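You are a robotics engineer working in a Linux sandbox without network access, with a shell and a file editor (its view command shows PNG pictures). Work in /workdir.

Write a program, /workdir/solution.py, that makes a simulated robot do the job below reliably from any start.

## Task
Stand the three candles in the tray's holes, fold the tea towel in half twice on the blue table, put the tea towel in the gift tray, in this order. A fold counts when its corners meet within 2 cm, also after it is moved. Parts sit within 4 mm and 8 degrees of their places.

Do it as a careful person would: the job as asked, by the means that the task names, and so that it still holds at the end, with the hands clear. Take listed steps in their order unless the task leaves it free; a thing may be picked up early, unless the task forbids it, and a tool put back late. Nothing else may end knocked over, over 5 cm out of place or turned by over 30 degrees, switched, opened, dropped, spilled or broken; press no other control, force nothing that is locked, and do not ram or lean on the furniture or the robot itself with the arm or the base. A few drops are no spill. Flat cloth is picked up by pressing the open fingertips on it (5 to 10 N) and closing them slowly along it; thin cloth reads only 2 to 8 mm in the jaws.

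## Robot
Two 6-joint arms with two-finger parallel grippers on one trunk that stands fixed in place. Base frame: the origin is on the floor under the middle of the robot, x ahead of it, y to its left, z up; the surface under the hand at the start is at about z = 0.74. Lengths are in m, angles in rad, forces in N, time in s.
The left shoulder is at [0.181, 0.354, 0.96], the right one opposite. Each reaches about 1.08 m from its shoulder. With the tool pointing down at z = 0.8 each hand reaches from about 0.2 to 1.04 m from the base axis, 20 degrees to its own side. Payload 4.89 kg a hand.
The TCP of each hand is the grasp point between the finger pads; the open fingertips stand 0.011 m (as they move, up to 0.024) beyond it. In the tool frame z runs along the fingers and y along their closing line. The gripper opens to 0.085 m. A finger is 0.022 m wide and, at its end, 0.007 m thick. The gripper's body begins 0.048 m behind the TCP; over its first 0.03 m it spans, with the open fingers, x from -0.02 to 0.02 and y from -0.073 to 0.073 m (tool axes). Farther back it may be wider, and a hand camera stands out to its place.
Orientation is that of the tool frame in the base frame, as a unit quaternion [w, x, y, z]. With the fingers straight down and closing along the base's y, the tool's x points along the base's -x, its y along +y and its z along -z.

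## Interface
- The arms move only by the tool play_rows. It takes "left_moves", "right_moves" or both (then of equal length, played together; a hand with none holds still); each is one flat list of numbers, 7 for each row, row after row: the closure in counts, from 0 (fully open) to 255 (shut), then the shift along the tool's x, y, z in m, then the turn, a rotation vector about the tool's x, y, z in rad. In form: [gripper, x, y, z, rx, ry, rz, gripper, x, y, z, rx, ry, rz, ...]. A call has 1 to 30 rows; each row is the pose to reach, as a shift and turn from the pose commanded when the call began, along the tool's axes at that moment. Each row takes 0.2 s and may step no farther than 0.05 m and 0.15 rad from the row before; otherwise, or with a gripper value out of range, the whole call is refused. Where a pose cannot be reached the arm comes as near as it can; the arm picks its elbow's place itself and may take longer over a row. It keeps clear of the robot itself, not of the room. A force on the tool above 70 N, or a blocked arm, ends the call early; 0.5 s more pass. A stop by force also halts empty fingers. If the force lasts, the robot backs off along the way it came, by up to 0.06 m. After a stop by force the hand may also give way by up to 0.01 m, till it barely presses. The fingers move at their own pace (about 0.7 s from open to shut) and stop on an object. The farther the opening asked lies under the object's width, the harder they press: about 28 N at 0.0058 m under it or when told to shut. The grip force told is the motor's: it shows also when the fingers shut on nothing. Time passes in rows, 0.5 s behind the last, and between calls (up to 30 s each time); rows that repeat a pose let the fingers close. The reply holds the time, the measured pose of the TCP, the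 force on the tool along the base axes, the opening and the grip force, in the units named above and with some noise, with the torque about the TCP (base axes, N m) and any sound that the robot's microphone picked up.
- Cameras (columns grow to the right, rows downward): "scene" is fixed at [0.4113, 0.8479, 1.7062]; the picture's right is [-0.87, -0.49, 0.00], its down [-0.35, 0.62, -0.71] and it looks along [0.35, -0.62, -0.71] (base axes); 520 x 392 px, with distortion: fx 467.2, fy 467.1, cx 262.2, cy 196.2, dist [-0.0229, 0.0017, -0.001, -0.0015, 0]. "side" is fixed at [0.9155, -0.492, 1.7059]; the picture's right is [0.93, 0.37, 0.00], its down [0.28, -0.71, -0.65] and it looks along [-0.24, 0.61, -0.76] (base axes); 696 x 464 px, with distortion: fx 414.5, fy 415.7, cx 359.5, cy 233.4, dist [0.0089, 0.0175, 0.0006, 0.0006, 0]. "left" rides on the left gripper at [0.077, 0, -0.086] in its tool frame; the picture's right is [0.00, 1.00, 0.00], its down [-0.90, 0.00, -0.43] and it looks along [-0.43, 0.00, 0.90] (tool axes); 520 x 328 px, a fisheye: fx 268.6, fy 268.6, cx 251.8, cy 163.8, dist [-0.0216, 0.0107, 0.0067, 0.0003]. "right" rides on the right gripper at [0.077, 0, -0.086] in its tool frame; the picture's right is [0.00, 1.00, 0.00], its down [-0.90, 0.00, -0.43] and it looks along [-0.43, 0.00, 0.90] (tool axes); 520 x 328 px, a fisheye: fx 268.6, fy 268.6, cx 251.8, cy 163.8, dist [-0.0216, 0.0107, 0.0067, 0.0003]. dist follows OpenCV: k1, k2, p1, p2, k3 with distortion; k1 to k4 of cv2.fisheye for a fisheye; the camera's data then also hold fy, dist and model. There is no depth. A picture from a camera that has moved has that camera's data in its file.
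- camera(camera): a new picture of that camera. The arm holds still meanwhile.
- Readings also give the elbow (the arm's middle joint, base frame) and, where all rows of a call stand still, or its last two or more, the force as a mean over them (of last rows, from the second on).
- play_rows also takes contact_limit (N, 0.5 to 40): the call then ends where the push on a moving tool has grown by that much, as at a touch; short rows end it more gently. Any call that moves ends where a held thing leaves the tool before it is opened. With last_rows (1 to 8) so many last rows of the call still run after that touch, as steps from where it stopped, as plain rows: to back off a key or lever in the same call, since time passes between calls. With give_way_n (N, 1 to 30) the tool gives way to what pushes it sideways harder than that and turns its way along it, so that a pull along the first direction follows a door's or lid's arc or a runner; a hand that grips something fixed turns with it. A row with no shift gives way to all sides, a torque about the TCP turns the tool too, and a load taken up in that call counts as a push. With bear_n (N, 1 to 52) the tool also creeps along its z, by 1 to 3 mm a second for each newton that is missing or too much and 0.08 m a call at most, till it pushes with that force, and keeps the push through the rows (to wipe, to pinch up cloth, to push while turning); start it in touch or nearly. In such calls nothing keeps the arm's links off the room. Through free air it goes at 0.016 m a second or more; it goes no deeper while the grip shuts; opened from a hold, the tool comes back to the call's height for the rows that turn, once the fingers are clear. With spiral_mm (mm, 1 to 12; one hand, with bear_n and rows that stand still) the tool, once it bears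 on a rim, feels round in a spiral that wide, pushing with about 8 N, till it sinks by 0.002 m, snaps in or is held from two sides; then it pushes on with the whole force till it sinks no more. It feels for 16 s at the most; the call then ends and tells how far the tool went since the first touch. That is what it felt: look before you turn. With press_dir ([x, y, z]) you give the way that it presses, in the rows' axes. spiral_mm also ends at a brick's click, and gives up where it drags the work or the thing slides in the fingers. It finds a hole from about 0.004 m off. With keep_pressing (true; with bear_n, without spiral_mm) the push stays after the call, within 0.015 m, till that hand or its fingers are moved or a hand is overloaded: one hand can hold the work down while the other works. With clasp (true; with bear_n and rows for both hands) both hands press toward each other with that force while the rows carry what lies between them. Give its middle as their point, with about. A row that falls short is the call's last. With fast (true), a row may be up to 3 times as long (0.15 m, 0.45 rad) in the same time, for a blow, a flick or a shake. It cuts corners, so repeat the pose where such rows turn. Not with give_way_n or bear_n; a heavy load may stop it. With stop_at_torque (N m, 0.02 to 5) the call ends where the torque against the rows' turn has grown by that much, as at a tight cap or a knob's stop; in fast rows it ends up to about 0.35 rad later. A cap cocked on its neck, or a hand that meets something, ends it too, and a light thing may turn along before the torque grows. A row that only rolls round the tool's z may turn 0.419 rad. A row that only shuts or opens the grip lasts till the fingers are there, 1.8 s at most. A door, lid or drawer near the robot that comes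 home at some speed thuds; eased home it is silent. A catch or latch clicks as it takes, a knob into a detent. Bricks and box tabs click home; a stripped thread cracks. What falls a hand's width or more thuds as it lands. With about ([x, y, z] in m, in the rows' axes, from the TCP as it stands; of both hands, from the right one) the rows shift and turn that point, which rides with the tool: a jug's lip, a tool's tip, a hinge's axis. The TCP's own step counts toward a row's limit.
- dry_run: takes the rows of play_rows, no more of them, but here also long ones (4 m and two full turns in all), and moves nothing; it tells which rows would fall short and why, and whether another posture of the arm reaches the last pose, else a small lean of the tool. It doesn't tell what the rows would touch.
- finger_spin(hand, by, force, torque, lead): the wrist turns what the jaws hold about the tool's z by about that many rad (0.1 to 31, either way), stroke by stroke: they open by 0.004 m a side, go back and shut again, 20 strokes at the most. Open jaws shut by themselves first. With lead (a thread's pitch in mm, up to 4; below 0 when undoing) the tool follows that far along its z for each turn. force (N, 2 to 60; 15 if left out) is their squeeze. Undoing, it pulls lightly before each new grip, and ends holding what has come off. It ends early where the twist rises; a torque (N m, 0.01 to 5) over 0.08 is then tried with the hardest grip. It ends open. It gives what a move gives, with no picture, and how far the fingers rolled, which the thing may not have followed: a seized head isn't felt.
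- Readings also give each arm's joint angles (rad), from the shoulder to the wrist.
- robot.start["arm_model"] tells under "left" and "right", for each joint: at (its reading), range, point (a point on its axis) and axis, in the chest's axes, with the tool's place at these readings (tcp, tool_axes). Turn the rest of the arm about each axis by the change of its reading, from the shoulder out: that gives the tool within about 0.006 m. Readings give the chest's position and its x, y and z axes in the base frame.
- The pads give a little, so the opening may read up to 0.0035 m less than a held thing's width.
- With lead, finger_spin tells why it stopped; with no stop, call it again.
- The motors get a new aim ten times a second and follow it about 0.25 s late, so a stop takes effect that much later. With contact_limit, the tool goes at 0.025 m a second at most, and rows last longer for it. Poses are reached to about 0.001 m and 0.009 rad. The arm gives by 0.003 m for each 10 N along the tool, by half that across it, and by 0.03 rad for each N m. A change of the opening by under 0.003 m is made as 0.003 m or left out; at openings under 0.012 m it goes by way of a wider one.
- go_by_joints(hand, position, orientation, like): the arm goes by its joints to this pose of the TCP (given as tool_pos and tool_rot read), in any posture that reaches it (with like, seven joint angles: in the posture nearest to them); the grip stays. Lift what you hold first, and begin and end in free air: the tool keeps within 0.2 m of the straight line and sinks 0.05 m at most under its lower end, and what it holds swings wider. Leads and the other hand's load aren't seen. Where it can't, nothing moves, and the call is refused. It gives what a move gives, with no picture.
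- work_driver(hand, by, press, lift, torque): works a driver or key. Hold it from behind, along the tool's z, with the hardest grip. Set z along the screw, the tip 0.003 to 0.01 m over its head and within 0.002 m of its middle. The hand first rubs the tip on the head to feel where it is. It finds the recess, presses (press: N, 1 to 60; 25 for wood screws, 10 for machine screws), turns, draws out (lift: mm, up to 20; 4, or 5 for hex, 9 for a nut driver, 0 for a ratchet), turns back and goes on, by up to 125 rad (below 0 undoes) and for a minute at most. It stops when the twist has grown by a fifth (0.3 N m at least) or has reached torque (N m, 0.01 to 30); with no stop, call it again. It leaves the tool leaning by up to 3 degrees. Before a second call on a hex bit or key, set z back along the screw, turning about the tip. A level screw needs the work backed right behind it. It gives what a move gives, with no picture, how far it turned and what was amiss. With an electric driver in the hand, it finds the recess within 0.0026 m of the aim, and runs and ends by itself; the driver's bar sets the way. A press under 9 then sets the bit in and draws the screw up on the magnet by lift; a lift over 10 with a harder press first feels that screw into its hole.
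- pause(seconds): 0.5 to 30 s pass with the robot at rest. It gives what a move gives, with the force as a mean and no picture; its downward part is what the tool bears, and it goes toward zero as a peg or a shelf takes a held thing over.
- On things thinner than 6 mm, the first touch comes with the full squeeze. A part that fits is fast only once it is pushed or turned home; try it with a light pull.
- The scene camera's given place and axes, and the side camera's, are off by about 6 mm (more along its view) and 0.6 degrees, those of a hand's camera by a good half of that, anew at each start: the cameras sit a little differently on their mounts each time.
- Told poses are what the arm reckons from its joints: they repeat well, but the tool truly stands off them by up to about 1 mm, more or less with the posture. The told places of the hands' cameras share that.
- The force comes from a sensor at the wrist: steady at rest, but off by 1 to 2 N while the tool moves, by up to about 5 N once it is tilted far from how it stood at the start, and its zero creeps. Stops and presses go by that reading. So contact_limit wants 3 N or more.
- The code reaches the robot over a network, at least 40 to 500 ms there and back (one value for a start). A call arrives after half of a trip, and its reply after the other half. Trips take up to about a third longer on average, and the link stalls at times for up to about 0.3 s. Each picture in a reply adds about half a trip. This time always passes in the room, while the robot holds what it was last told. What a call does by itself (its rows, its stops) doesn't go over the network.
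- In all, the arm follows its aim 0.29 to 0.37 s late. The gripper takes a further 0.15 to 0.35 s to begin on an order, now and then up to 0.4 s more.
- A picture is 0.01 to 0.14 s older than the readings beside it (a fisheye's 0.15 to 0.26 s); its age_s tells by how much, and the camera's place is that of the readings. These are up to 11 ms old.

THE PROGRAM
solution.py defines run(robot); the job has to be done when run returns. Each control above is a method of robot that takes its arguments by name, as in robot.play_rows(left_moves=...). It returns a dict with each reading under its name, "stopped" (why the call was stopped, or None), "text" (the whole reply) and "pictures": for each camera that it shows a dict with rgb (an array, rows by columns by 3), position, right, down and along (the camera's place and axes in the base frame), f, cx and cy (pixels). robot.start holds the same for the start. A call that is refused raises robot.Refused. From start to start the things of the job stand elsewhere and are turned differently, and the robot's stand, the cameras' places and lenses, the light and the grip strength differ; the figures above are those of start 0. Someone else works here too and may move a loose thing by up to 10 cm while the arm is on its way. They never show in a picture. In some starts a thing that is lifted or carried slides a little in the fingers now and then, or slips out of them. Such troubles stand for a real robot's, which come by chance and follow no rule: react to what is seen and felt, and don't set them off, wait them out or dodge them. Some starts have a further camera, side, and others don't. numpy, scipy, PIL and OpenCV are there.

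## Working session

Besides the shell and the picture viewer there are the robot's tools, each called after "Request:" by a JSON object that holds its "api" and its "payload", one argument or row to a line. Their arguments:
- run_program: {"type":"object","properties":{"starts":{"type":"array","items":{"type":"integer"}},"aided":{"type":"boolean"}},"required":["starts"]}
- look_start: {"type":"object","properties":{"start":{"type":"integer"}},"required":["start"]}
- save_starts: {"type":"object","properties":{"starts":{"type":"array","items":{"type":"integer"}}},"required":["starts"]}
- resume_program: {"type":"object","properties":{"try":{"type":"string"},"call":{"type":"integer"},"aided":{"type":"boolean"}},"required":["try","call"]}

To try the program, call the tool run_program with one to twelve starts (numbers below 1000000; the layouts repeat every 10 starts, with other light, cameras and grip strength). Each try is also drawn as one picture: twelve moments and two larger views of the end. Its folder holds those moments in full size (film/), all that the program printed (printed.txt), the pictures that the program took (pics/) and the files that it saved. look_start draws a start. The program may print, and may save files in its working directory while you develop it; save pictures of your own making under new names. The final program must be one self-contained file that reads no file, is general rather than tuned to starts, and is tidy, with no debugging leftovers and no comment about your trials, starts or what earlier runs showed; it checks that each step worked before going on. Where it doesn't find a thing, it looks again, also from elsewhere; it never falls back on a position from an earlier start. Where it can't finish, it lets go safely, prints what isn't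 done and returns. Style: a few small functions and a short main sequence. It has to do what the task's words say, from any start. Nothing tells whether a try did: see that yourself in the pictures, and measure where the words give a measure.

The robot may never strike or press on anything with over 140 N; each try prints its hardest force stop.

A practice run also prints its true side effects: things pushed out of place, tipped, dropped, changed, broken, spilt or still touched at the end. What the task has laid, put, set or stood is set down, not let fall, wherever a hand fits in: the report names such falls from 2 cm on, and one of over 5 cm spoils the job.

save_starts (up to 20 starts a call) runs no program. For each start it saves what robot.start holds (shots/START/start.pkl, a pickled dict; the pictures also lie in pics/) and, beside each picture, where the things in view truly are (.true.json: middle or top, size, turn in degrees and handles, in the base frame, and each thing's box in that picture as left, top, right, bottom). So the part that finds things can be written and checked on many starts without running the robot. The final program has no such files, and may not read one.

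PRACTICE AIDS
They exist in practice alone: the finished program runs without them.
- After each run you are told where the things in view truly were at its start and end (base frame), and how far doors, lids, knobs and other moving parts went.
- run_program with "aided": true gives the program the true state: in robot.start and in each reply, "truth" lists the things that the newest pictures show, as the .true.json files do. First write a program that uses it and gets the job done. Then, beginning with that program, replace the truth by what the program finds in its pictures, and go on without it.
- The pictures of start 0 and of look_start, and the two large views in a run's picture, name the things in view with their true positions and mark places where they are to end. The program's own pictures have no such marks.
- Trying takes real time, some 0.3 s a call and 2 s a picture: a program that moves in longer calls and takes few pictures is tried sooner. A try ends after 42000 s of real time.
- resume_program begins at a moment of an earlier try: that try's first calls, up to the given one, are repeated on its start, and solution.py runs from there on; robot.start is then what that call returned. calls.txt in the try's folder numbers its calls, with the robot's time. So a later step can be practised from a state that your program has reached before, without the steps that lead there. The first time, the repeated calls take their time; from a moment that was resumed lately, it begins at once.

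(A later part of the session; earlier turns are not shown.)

View /workdir/pics/m.png

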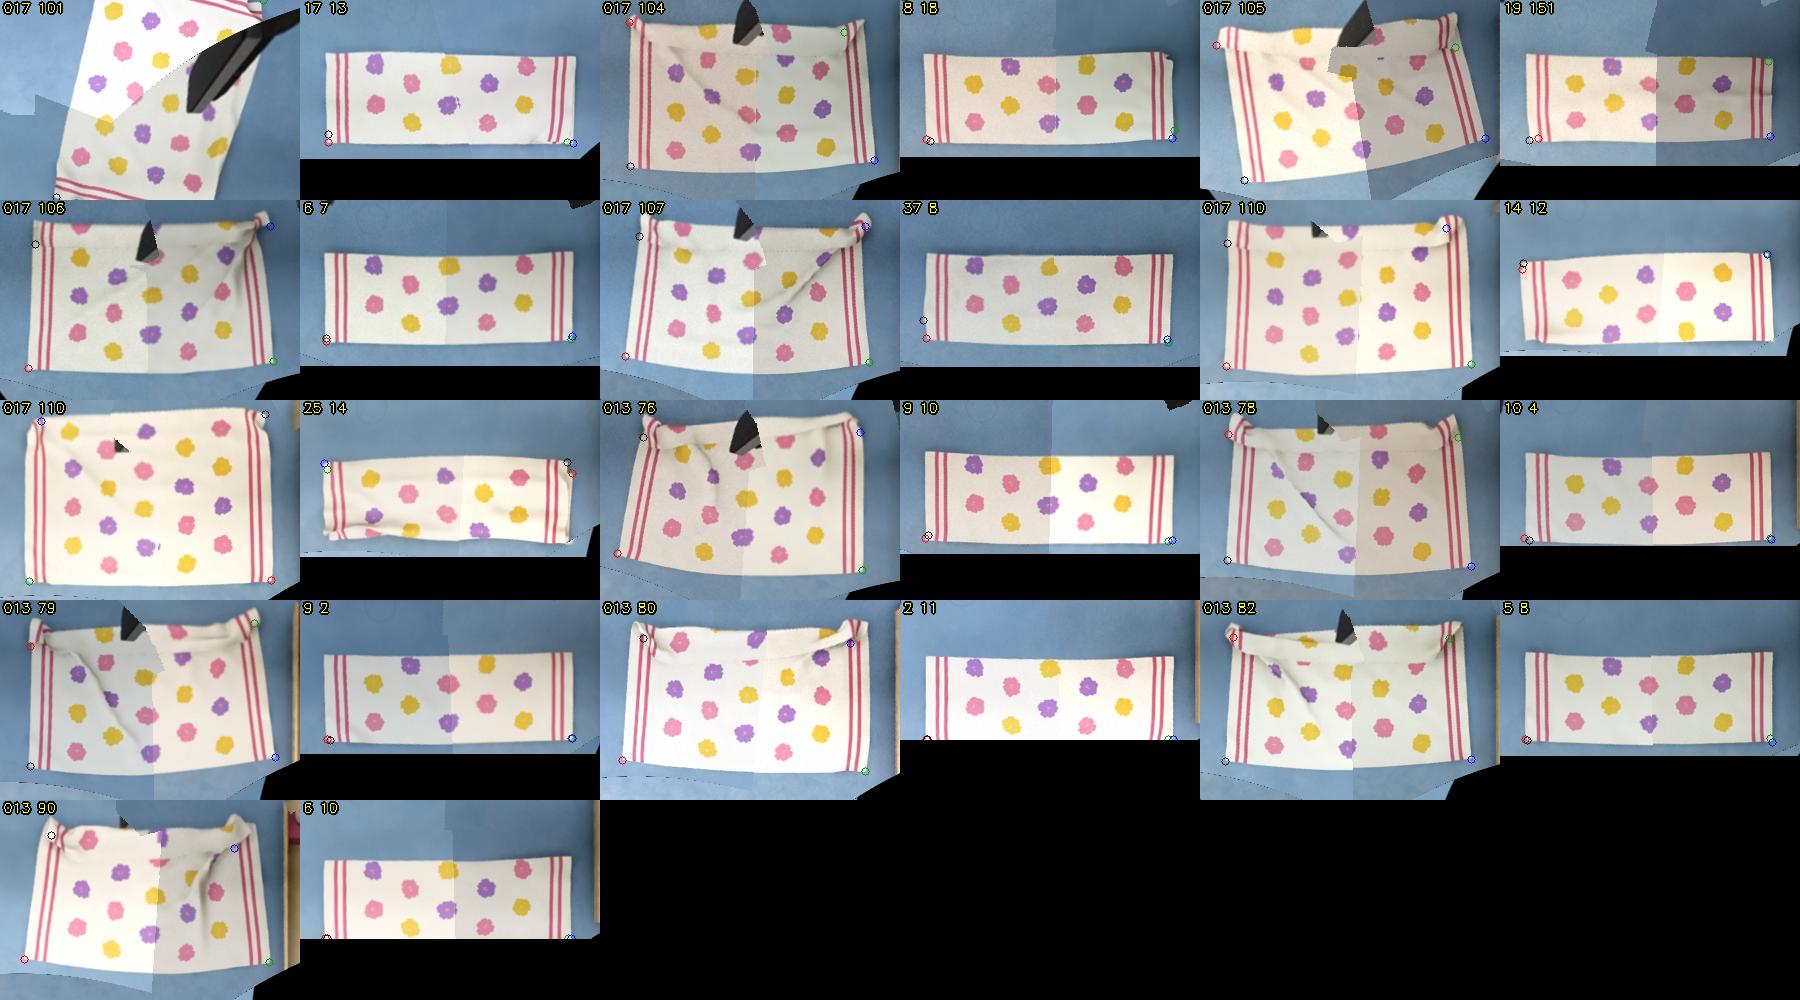

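```bash
cd /workdir; ls; cat build.sh; wc -l src/*.py; cat src/core.py
```

```text
brief.py
build.sh
dev.py
dev2.py
devhead.py
exp.py
exp_013.py
exp_017.py
exp_m.py
exp_probe.py
exp_r1.py
exp_r2.py
exp_r3.py
exp_r4.py
exp_r5.py
exp_r6.py
exp_r7.py
exp_r8.py
fold2.py
kin_check.py
lg.sh
mkscenes.py
mock.py
mock2.py
mock3.py
mont.py
pics
rig.py
runs
scenes.py
shots
sim
solution.py
src
src_011
src_013
src_017
stages.py
start0
t1.py
t10.py
t11.py
t12.py
t13.py
t14.py
t15.py
t16.py
t17.py
t18.py
t19.py
t2.py
t20.py
t21.py
t22.py
t23.py
t24.py
t25.py
t26.py
t27.py
t28.py
t29.py
t3.py
t30.py
t31.py
t4.py
t5.py
t6.py
t7.py
t8.py
t9.py
#!/bin/bash
cd /workdir; cat src/core.py src/view.py src/scene.py src/candles.py src/towelsee.py src/towel.py src/fold1.py src/fold2.py "$@" > solution.py; python3 -c "import runpy; runpy.run_path('solution.py')"
  334 src/candles.py
  235 src/core.py
   65 src/fold1.py
  153 src/fold2.py
  180 src/scene.py
  269 src/towel.py
  133 src/towelsee.py
  112 src/view.py
 1481 total
import time, pickle
import contextlib
import itertools
import re

import cv2
import numpy as np
from scipy import ndimage, optimize, spatial
from scipy.spatial.transform import Rotation
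np.set_printoptions(precision=4, suppress=True)

HANDS = ("left", "right")
OTHER = {"left": "right", "right": "left"}
SIDE = {"left": 1, "right": -1}
TABLE_Z = 0.74
JAW_SPAN = 0.085
CAMERA_MOUNT = np.array([0.077, 0.0, -0.086])
WRIST_OFFSET = 0.134  # from the plane in which the arm bends, towards the other arm


def unit(v):
    return np.asarray(v, float) / np.linalg.norm(v)


def wrap(angle, period=2 * np.pi):
    return (angle + period / 2) % period - period / 2


def heading(v):
    return np.arctan2(v[1], v[0])


def towards(angle):
    return np.array([np.cos(angle), np.sin(angle)])


def across(v):
    return np.array([-v[1], v[0]])


def pose_at(place, yaw, tilt=0.0, roll=0.0):
    """The fingers close at right angles to the direction yaw; they lean towards it by tilt and to its left by roll."""
    return np.array([*place, yaw, tilt, roll])


def axes(pose):
    return Rotation.from_euler("ZXY", [pose[3], pose[5], np.pi - pose[4]]).as_matrix()


def arm_base(hand):
    return np.array([0.06, 0.42 * SIDE[hand], 0.96])


def bearing(hand, xy):
    return heading(np.asarray(xy)[:2] - arm_base(hand)[:2])


def distance_to(hand, xy):
    return np.linalg.norm(np.asarray(xy)[..., :2] - arm_base(hand)[:2], axis=-1)


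def near_bearing(hand, xy, yaw, period=2 * np.pi):
    """The same direction (or line, with a period of pi) as yaw, with the wrist turned least."""
    return bearing(hand, xy) + wrap(yaw - bearing(hand, xy), period)


def swing(hand, xy):
    """The direction in which the arm stretches when its wrist is above xy."""
    x, y = np.moveaxis(xy[..., :2] - arm_base(hand)[:2], -1, 0)
    return np.arctan2(y, x) + SIDE[hand] * np.arcsin(np.minimum(WRIST_OFFSET / np.hypot(x, y), 1))


def spare_reach(hand, pose):
    """How far the arm is from being stretched out or doubled up; negative where it can't take the pose."""
    tool = axes(pose)
    wrist = pose[:3] - 0.242 * tool[:, 2]
    normal = np.append(across(towards(swing(hand, wrist))), 0)
    link = np.cross(tool[:, 2], normal)
    roll = np.arctan2(normal @ tool[:, 0], normal @ tool[:, 1])
    if abs(roll) > 2.95 or np.linalg.norm(link) < 0.3:
        return -1.0
    forearm_end = wrist - 0.1 * unit(link) - arm_base(hand)
    return min(0.817 - np.sqrt(max(forearm_end @ forearm_end - WRIST_OFFSET ** 2, 0)), distance_to(hand, wrist) - 0.25)


def arm_gap(places):
    """How far the arms keep apart, seen from above, with the hands at these places; negative where they cross."""
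    gaps = []
    for hand in HANDS:
        x, y = np.moveaxis(places[OTHER[hand]][..., :2] - places[hand][..., :2], -1, 0)
        cos, sin = towards(swing(hand, places[hand]))
        gaps.append(np.where(x * cos + y * sin > 0, np.hypot(x, y), SIDE[hand] * (x * sin - y * cos)))
    return np.minimum(*gaps)


def within_reach(hand, pose, spare=0.008):
    """This pose, drawn in towards the shoulder as far as the arm's reach needs."""
    inwards = np.r_[-towards(bearing(hand, pose)), 0, 0, 0, 0]
    nearer = (pose + shift * inwards for shift in np.arange(0, 0.3, 0.004))
    return next((near for near in nearer if spare_reach(hand, near) > spare), pose)


def rest_pose(hand, direction=0.0):
    """Out of the other arm's way: in this direction from the hand's own shoulder, or straight ahead of it."""
    direction = SIDE[hand] * max(SIDE[hand] * direction, 0.1)
    return pose_at((*(arm_base(hand)[:2] + 0.5 * towards(direction)), TABLE_Z + 0.3), direction)


class Stuck(Exception):
    """An empty hand didn't get to where it was sent."""


def in_rows(paths, speed):
    """Cuts the hands' paths, which have equally many poses, into steps that a row can take."""
    steps = np.abs(np.diff(list(paths.values()), axis=1))
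    cost = np.maximum(np.linalg.norm(steps[..., :3], axis=2) / (0.2 * speed), np.linalg.norm(steps[..., 3:], axis=2) / 0.145)
    counts = np.maximum(np.ceil(cost.max(axis=0) - 1e-6), 1).astype(int)
    return {hand: np.vstack([path[0], *(np.linspace(a, b, n + 1)[1:] for a, b, n in zip(path, path[1:], counts))])
            for hand, path in paths.items()}


class Arms:
    """Moves the hands along straight lines and keeps the newest readings."""

    def __init__(self, robot):
        self.robot, self.readings = robot, robot.start
        self.aim = {hand: self.pose(hand) for hand in HANDS}
        self.jaws = {hand: (0.0 if self.readings[hand + "_grip_force"] > 8 else min(self.width(hand), JAW_SPAN)) for hand in HANDS}
        self.commanded = {hand: self.frame(hand) for hand in HANDS}
        self.t0 = time.time()
        self.truth = robot.start.get("truth")
        self.calls = 0
        self.tag = ""
        self.rest = {hand: rest_pose(hand) for hand in HANDS}
        self.mount = {}

    def frame(self, hand):
        w, x, y, z = self.readings[hand + "_tool_rot"]
        return np.array(self.readings[hand + "_tool_pos"]), Rotation.from_quat([x, y, z, w]).as_matrix()

    def pose(self, hand):
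        place, tool = self.frame(hand)
        yaw, roll, pitch = Rotation.from_matrix(tool).as_euler("ZXY")
        return pose_at(place, near_bearing(hand, place, yaw), wrap(np.pi - pitch), roll)

    def width(self, hand):
        return self.readings[hand + "_grip_width"]

    def force(self, hand):
        return np.array(self.readings.get(hand + "_mean force", self.readings[hand + "_wrist_force"]))

    def play(self, rows, **options):
        """rows: for each hand a list of (pose, opening). Returns why the call stopped, if it did."""
        moves = {}
        for hand, steps in rows.items():
            place, tool = self.commanded[hand]
            moves[hand + "_moves"] = [
                float(number) for pose, opening in steps
                for number in (round(255 * (1 - opening / JAW_SPAN)), *(tool.T @ (pose[:3] - place)),
                               *Rotation.from_matrix(tool.T @ axes(pose)).as_rotvec())]
        self.readings = self.robot.play_rows(**moves, **options)
        self.calls += 1
        for hand, steps in rows.items():
            self.aim[hand], self.jaws[hand] = steps[-1]
            self.commanded[hand] = self.aim[hand][:3], axes(self.aim[hand])
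            place, tool = self.frame(hand)
            off = np.linalg.norm(place - self.aim[hand][:3])
            if off > 0.0012 or np.abs(tool - self.commanded[hand][1]).max() > 0.008:
                self.aim[hand], self.commanded[hand] = self.pose(hand), (place, tool)
            if not options and (off > 0.012 or self.readings["stopped"]):  # dev
                self.log(f"SHORT {off:.3f} " + self.text()[:400], hand)  # dev
        return self.readings["stopped"]

    def move(self, paths, speed=0.24, jaws=None, cloth=False, **options):
        """Takes each hand through its poses, all in step; jaws: openings to take on the way.
        With cloth, it goes on where the robot stops for a lost load: one layer reads like none."""
        legs = max(map(len, paths.values()))
        paths = in_rows({hand: [self.aim[hand], *path] + [path[-1]] * (legs - len(path)) for hand, path in paths.items()}, speed)
        paths = in_rows({hand: [path[0], *(within_reach(hand, pose, 0) for pose in path[1:])] for hand, path in paths.items()}, speed)
        opening = {**self.jaws, **(jaws or {})}
        rows = {hand: [(pose, opening[hand]) for pose in path[1:]] for hand, path in paths.items()}
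        for first in range(0, max(map(len, rows.values())), 30):
            stopped = self.play({hand: steps[first:first + 30] for hand, steps in rows.items()}, **options)
            if stopped and cloth and "left the tool" in stopped:
                done = first + int(re.search(r"row (\d+)", self.readings["text"])[1])
                rest = {hand: [pose for pose, _ in steps[min(done, len(steps) - 1):]] for hand, steps in rows.items()}
                return self.move(rest, speed, jaws, cloth, **options)
            if stopped:
                return stopped
        return None

    def grip(self, openings, rows=1, **options):
        """Brings the jaws to these openings in so many rows."""
        return self.play({hand: [(self.aim[hand], w) for w in np.linspace(self.jaws[hand], opening, rows + 1)[1:]]
                          for hand, opening in openings.items()}, **options)

    def look(self, hand):
        """A new view from this hand's camera; the first one also finds how the camera sits on its mount."""
        reply = self.robot.camera(camera=hand)
        picture, (place, tool) = reply["pictures"][hand], self.frame(hand)
        if hand not in self.mount and self.width(hand) > 0.08:
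            error, clarity = mount_error(View(picture), place, tool, self.width(hand))
            if clarity > 0.5:
                self.mount[hand] = error
        view = View(picture, tool @ self.mount.get(hand, np.zeros(3)))
        view.hide_fingers(place, tool, self.width(hand))
        self.calls += 1  # dev
        self.truth = reply.get("truth") or self.truth  # dev
        ok, png = cv2.imencode(".png", picture["rgb"])  # dev
        with open("views.pkl", "ab") as f:  # dev
            pickle.dump(dict(call=self.calls, hand=hand, pic={**picture, "rgb": png}, shift=view.position - picture["position"], truth=reply.get("truth"), poses={h: self.pose(h) for h in HANDS}, widths={h: self.width(h) for h in HANDS}, tag=self.tag), f)  # dev
        return view

    def text(self):
        return " | ".join(l for l in self.readings["text"].split("\n") if not l.startswith(("left", "right", "chest", "clock")))

    def thing(self, name):
        return [x for x in self.truth if x["name"] == name]

    def log(self, msg="", *hands):
        l = self.readings
        with open("log.txt", "a") as f:
            print(f"#{self.calls} [{time.time()-self.t0:.0f}s clk {l['clock']:.1f}] {msg}", *(f"{h[0]}:{np.round(self.pose(h),3)} w={l[h+'_grip_width']:.4f} F={np.round(self.force(h),1)}" for h in hands), file=f)


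def view_pose(hand, target, distance, yaw=None, slant=0.2, offset=0.2):
    """The steepest reachable pose whose camera has the target in the clear part of its picture."""
    yaw = bearing(hand, target) if yaw is None else yaw
    for slant in np.arange(slant, 1.2, 0.05):
        pose = pose_at(target, yaw, slant - offset)
        sight = np.array([*(np.sin(slant) * towards(yaw)), -np.cos(slant)])
        pose[:3] = target - distance * sight - axes(pose) @ CAMERA_MOUNT
        if spare_reach(hand, pose) > 0.02:
            return pose
    return None
```

```bash
cd /workdir; cat src/view.py src/scene.py
```

```text
class View:
    """A picture with its camera's geometry."""

    def __init__(self, picture, shift=(0, 0, 0)):
        self.rgb = np.asarray(picture["rgb"], np.float32)
        self.lens = picture
        self.axes = np.array([picture["right"], picture["down"], picture["along"]], float)
        self.position = np.array(picture["position"], float) + shift
        self.clear = np.ones(self.rgb.shape[:2], np.float32)

    def hide_fingers(self, place, tool, width):
        """Marks the pixels that the hand's own fingers cover, and those outside the lens's circle."""
        pad, tip = width / 2, 0.026 - 1.8 * width ** 2
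        finger = np.array([[x * half, y, z] for x in (-1, 1) for half, y, z in (
            (0.013, pad - 0.002, tip), (0.013, pad + 0.01, tip), (0.02, pad + 0.04, tip - 0.035),
            (0.02, pad - 0.002, -0.045), (0.02, pad + 0.06, -0.06))])
        for side in (1, -1):
            outline = cv2.convexHull(np.int32(self.pixels(place + finger * [1, side, 1] @ tool.T)))
            cv2.fillConvexPoly(self.clear, outline, 0)
        rows, columns = np.indices(self.clear.shape)
        self.clear[(np.hypot(columns - self.lens["cx"], rows - self.lens["cy"]) > 1.05 * self.lens["f"])
                   | (rows > 0.9 * len(rows))] = 0

    def pixels(self, points):
        """Where points of the base frame appear: (column, row)."""
        lens = self.lens
        x, y, z = np.moveaxis((np.asarray(points, float) - self.position) @ self.axes.T, -1, 0)
        off_axis = np.hypot(x, y) + 1e-12
        angle = np.arctan2(off_axis, z)
        k = list(lens.get("dist", [0] * 5))
        if lens.get("model") == "fisheye":
            offset = angle * np.polyval([k[3], k[2], k[1], k[0], 1], angle ** 2)
        else:
            offset = np.tan(np.minimum(angle, 1.2))
            offset = offset * np.polyval([k[4], k[1], k[0], 1], offset ** 2)
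        return np.stack([lens["cx"] - 0.5 + lens["f"] * offset * x / off_axis,
                         lens["cy"] - 0.5 + lens.get("fy", lens["f"]) * offset * y / off_axis], -1)

    def sample(self, image, points, outside=0):
        """The image's values at the places where these points appear."""
        spots = self.pixels(points).astype(np.float32)
        values = cv2.remap(image, spots.reshape(-1, spots.shape[-2], 2), None, cv2.INTER_LINEAR,
                           borderValue=(outside,) * 4)
        return values.reshape(spots.shape[:-1] + image.shape[2:])

    def excess(self, more, less):
        """By what share one colour channel exceeds another, at each pixel."""
        a, b = self.rgb[..., "rgb".index(more)], self.rgb[..., "rgb".index(less)]
        return (a - b) / (a + b + 8)

    def blue(self):
        """From 0 to 1: how much each pixel looks like the table top."""
        return np.clip(np.minimum(self.excess("b", "r") / 0.14, self.excess("g", "r") / 0.08), 0, 1)

    def pink(self):
        """From 0 to 1: how much each pixel looks like the tray's insert or the towel's stripes."""
        return np.clip(np.minimum(self.excess("r", "g") / 0.3, self.excess("b", "g") / 0.08 + 0.3), 0, 1)

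    def amber(self):
        """From 0 to 1: how much each pixel looks like the candles' glass."""
        return np.clip(np.minimum((self.excess("r", "g") - 0.15) / 0.06, (self.excess("g", "b") - 0.01) / 0.08), 0, 1)


def at_height(xy, z):
    xy = np.asarray(xy, float)
    return np.concatenate([xy, np.full(xy.shape[:-1] + (1,), z)], -1)


def best_shift(score, dimensions, span, steps=9):
    """The shift within +-span with the highest score (which takes many shifts at once), and that score."""
    grid = np.stack(np.meshgrid(*[np.linspace(-1, 1, steps)] * dimensions), -1).reshape(-1, dimensions)
    shift = np.zeros(dimensions)
    while span > 0.0002:
        scores = score(shift + span * grid)
        shift, span = shift + span * grid[scores.argmax()], span * 2.5 / (steps - 1)
    return shift, scores.max()


def mount_error(view, place, tool, width):
    """How far the hand's camera sits from its told place (tool axes), from the outline of the open fingers."""
    def outline(grow):
        side, tip, pad = 0.011 + grow, 0.011 + grow, width / 2 - grow
        corners = np.array([[-side, pad, -0.012], [-side, pad, tip], [side, pad, tip],
                            [side, pad + 0.007 + 2 * grow, tip], [side, pad + 0.007 + 2 * grow, 0.002]])
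        finger = np.vstack([np.linspace(a, b, 14)[2:-2] for a, b in zip(corners, corners[1:])])
        return place + np.vstack([finger, finger * [1, -1, 1]]) @ tool.T

    shade = np.log(cv2.GaussianBlur(view.rgb[..., 2], (0, 0), 0.8) + 40)

    def contrast(shifts):
        moved = (shifts @ tool.T)[:, None]
        step = view.sample(shade, outline(0.0006) - moved) - view.sample(shade, outline(-0.0006) - moved)
        return np.tanh(step / 0.4).mean(axis=1)

    return best_shift(contrast, 3, 0.01, 21)


def circle(radius, count=48):
    return radius * towards(np.linspace(0, 2 * np.pi, count, endpoint=False)).T


def fit_disc(view, around, guess, radius, z, span=0.012):
    """The middle of a level disc that shows as a gap in the image `around`, and how clear its rim is."""
    def contrast(shifts):
        middles = (guess + shifts)[:, None]
        outer, inner = (view.sample(around, at_height(middles + circle(radius + d), z)) for d in (0.002, -0.002))
        return (outer - inner).mean(axis=1)

    shift, clarity = best_shift(contrast, 2, span, 13)
    return guess + shift, clarity


CANDLE_RADIUS, CANDLE_HEIGHT = 0.022, 0.071
TRAY_FLOOR, INSERT_TOP, TRAY_RIM = TABLE_Z + 0.005, TABLE_Z + 0.025, TABLE_Z + 0.04
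HOLE_RADIUS, HOLE_PITCH = 0.023, 0.074


class Frame:
    """Plane coordinates: v runs along `deep`, and u to the left of it."""

    def __init__(self, origin, deep):
        self.origin, self.deep, self.left = np.array(origin, float), unit(deep), across(unit(deep))
        self.yaw = heading(deep)

    def at(self, u, v):
        return self.origin + np.multiply.outer(u, self.left) + np.multiply.outer(v, self.deep)

    def uv(self, xy):
        return (np.asarray(xy)[..., :2] - self.origin) @ np.array([self.left, self.deep]).T

    def grid(self, u_range, v_range, step):
        return self.at(*np.meshgrid(np.arange(*u_range, step), np.arange(*v_range, step)))


def disc(radius):
    """A round kernel with this radius in pixels."""
    size = 2 * int(round(radius)) + 1
    return cv2.getStructuringElement(cv2.MORPH_ELLIPSE, (size, size))


def opened(mask, radius):
    return cv2.morphologyEx(mask.astype(np.uint8), cv2.MORPH_OPEN, disc(radius)) > 0


def closed(mask, radius):
    return cv2.morphologyEx(mask.astype(np.uint8), cv2.MORPH_CLOSE, disc(radius)) > 0


def largest(mask):
    labels, count = ndimage.label(mask)
    return labels == 1 + np.bincount(labels.ravel(), minlength=2)[1:].argmax()


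def bounding_box(points):
    """Middle, direction of the long side, length and width of the smallest rectangle round these points."""
    corners = cv2.boxPoints(cv2.minAreaRect(np.float32(points))).astype(float)
    short, long = sorted((corners[1] - corners[0], corners[2] - corners[1]), key=np.linalg.norm)
    return corners.mean(axis=0), unit(long + 1e-9), np.linalg.norm(long), np.linalg.norm(short)


def table_points(views):
    """The places in the table's plane that show the blue top."""
    grid = Frame((0, 0), (1, 0)).grid((-1.6, 1.6), (-0.6, 1.6), 0.005)
    blue = np.max([view.sample(view.blue(), at_height(grid, TABLE_Z)) for view in views], axis=0)
    return grid[largest(opened(blue > 0.5, 3))]


def find_table(views):
    """A frame at the middle of the table's near edge, or None."""
    points = table_points(views)
    if len(points) < 8000:
        return None
    middle, lengthwise, length, depth = bounding_box(points)
    deep = across(lengthwise) * np.sign(across(lengthwise) @ middle)
    table = Frame(middle - deep * depth / 2, deep)
    table.length, table.depth = length, depth
    return table


def table_grid(table, step, margin=0.0):
    return table.grid((-table.length / 2 + margin, table.length / 2 - margin), (margin, table.depth - margin), step)


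def find_tray(view, table):
    """A frame at the middle hole of the insert, with the open part of the tray towards -v; or None."""
    grid = table_grid(table, 0.002)
    pink = opened(view.sample(view.pink(), at_height(grid, INSERT_TOP)) > 0.6, 2)
    insert = largest(closed(pink, 8)) & pink
    if insert.sum() < 1200:
        return None
    middle, row, length, width = bounding_box(grid[insert])
    if not (0.2 < length < 0.26 and 0.055 < width < 0.13):
        return None
    sides = [Frame(middle, sign * across(row)) for sign in (1, -1)]
    wood = view.excess("g", "b")
    return max(sides, key=lambda tray: view.sample(wood, at_height(tray.grid((-0.08, 0.08), (-0.12, -0.07), 0.01),
                                                                   TRAY_FLOOR)).mean())


def in_tray(tray, xy, margin=0.0):
    u, v = np.moveaxis(tray.uv(xy), -1, 0)
    return (np.abs(u) < 0.118 + margin) & (v < 0.046 + margin) & (v > -0.334 - margin)


def on_tray_floor(tray, xy, margin=0.0):
    u, v = np.moveaxis(tray.uv(xy), -1, 0)
    return (np.abs(u) < 0.11 - margin) & (v < -0.046 - margin) & (v > margin - 0.328)


def tray_in_place(view, tray):
    """Whether the insert's front edge shows where it was, from end to end."""
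    def pinkness(v, outside):
        return view.sample(view.pink(), at_height(tray.at(np.linspace(-0.102, 0.102, 30), v), INSERT_TOP), outside)

    view.dev = np.sort(pinkness(-0.031, 1))[1], np.sort(pinkness(-0.06, 0))[-2]  # dev
    return np.sum(pinkness(-0.031, 1) < 0.4) < 2 and np.sum(pinkness(-0.06, 0) > 0.6) < 2


def lid_surround(view):
    """An image that is low on the candles' gold lids and high on the table."""
    return -np.clip(view.excess("r", "b"), -0.15, 0.15) / 0.3


def is_lid(view, middle, z):
    """Whether an even gold disc shows here."""
    lid = at_height(middle + np.vstack([circle(0.006), circle(0.012), circle(0.017)]), z)
    red, yellow = (view.sample(view.excess(*pair), lid) for pair in ("rg", "gb"))
    return np.mean((np.abs(red - 0.055) < 0.07) & (yellow > 0) & (yellow < 0.42)) > 0.85 and np.mean(yellow > 0.07) > 0.3


def find_candles(view, table, tray):
    """The candles that stand on the table, clearest first."""
    step, top = 0.002, TABLE_Z + CANDLE_HEIGHT
    grid = table.grid((-table.length / 2, table.length / 2), (-0.02, table.depth - 0.12), step)
    surround, blue = lid_surround(view), view.blue()
    radii = np.hypot(*np.mgrid[-14:15, -14:15]) * step
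    inner, outer = (np.abs(radii - CANDLE_RADIUS - d) < 0.0015 for d in (-0.003, 0.003))
    rim = cv2.filter2D(view.sample(surround, at_height(grid, top)), -1, outer / outer.sum() - inner / inner.sum())
    peaks = (rim == ndimage.maximum_filter(rim, 31)) & (rim > 0.3) & ~in_tray(tray, grid, 0.01)
    candles = []
    for spot in grid[peaks][np.argsort(-rim[peaks])]:
        middle, _ = fit_disc(view, surround, spot, CANDLE_RADIUS - 0.001, top, 0.004)
        beside = view.sample(blue, at_height(middle + circle(0.031), top)) > 0.5
        if is_lid(view, middle, top) and (beside & np.roll(beside, len(beside) // 2)).mean() > 0.06:
            candles.append(middle)
    return candles


def find_fallen(view, table, tray):
    """The likeliest candle that lies on its side: how like one it is, its middle and the way to its foot; or None."""
    grid = table_grid(table, 0.003, 0.012)
    amber, blue = view.amber() * view.clear, view.blue()
    glass = opened(view.sample(amber, at_height(grid, TABLE_Z + 1.6 * CANDLE_RADIUS)) > 0.5, 1)
    pale = np.clip(1 - np.abs(view.excess("r", "b")) / 0.2, 0, 1) * (1 - blue) * view.clear
    labels, count = ndimage.label(glass)
    fits = []
    for index in np.argsort(-np.bincount(labels.ravel())[1:])[:4] + 1:
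        spot = grid[labels == index].mean(axis=0)
        z = (TRAY_FLOOR if in_tray(tray, spot) else TABLE_Z) + CANDLE_RADIUS

        def likeness(shifts):
            """shifts: x, y and a hundredth of the foot's direction."""
            foot = towards(100 * shifts[:, 2] + turn).T[:, None]
            middle = (spot + shifts[:, :2])[:, None] + offset * foot

            def band(image, lengthwise, sideways, lift):
                a, b = (np.ravel(values)[:, None] for values in np.meshgrid(lengthwise, sideways))
                points = at_height(middle + a * foot + b * foot[..., ::-1] * [-1, 1], z + lift)
                return view.sample(image, points).mean(axis=1)

            top, whole = ([-0.012, -0.004, 0.004, 0.012], 0.018), np.linspace(-0.028, 0.028, 6)
            return (band(amber, [0.019, 0.025, 0.031], *top) + band(pale, [-0.008, 0, 0.008], *top)
                    + 0.5 * (band(amber, [-0.021], *top) - band(amber, [-0.032], *top))
                    + band(blue, whole, [-0.026, 0.026], 0) - band(blue, whole, [-0.018, 0.018], 0)
                    + 0.5 * (band(blue, [-0.04, 0.04], *top) - band(blue, [-0.032, 0.032], *top)))

        offset = -0.025
        for turn in np.arange(0, 2 * np.pi, 0.6):
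            shift, score = best_shift(likeness, 3, 0.008, 7)
            foot = towards(100 * shift[2] + turn)
            fits.append((score, spot + shift[:2] + offset * foot, foot))
    return max(fits, key=lambda fit: fit[0], default=None)


def held_lid_height(view, pose):
    """How high the lid of the candle between the fingers is, from where its far rim shows."""
    heights = pose[2] + np.arange(-0.02, 0.03, 0.001)
    rim = pose[:2] + CANDLE_RADIUS * towards(pose[3])
    gold = view.sample(view.excess("g", "b"), np.column_stack([np.tile(rim, (len(heights), 1)), heights]))
    return heights[np.cumsum(np.sign(gold - 0.09)).argmax()]
```

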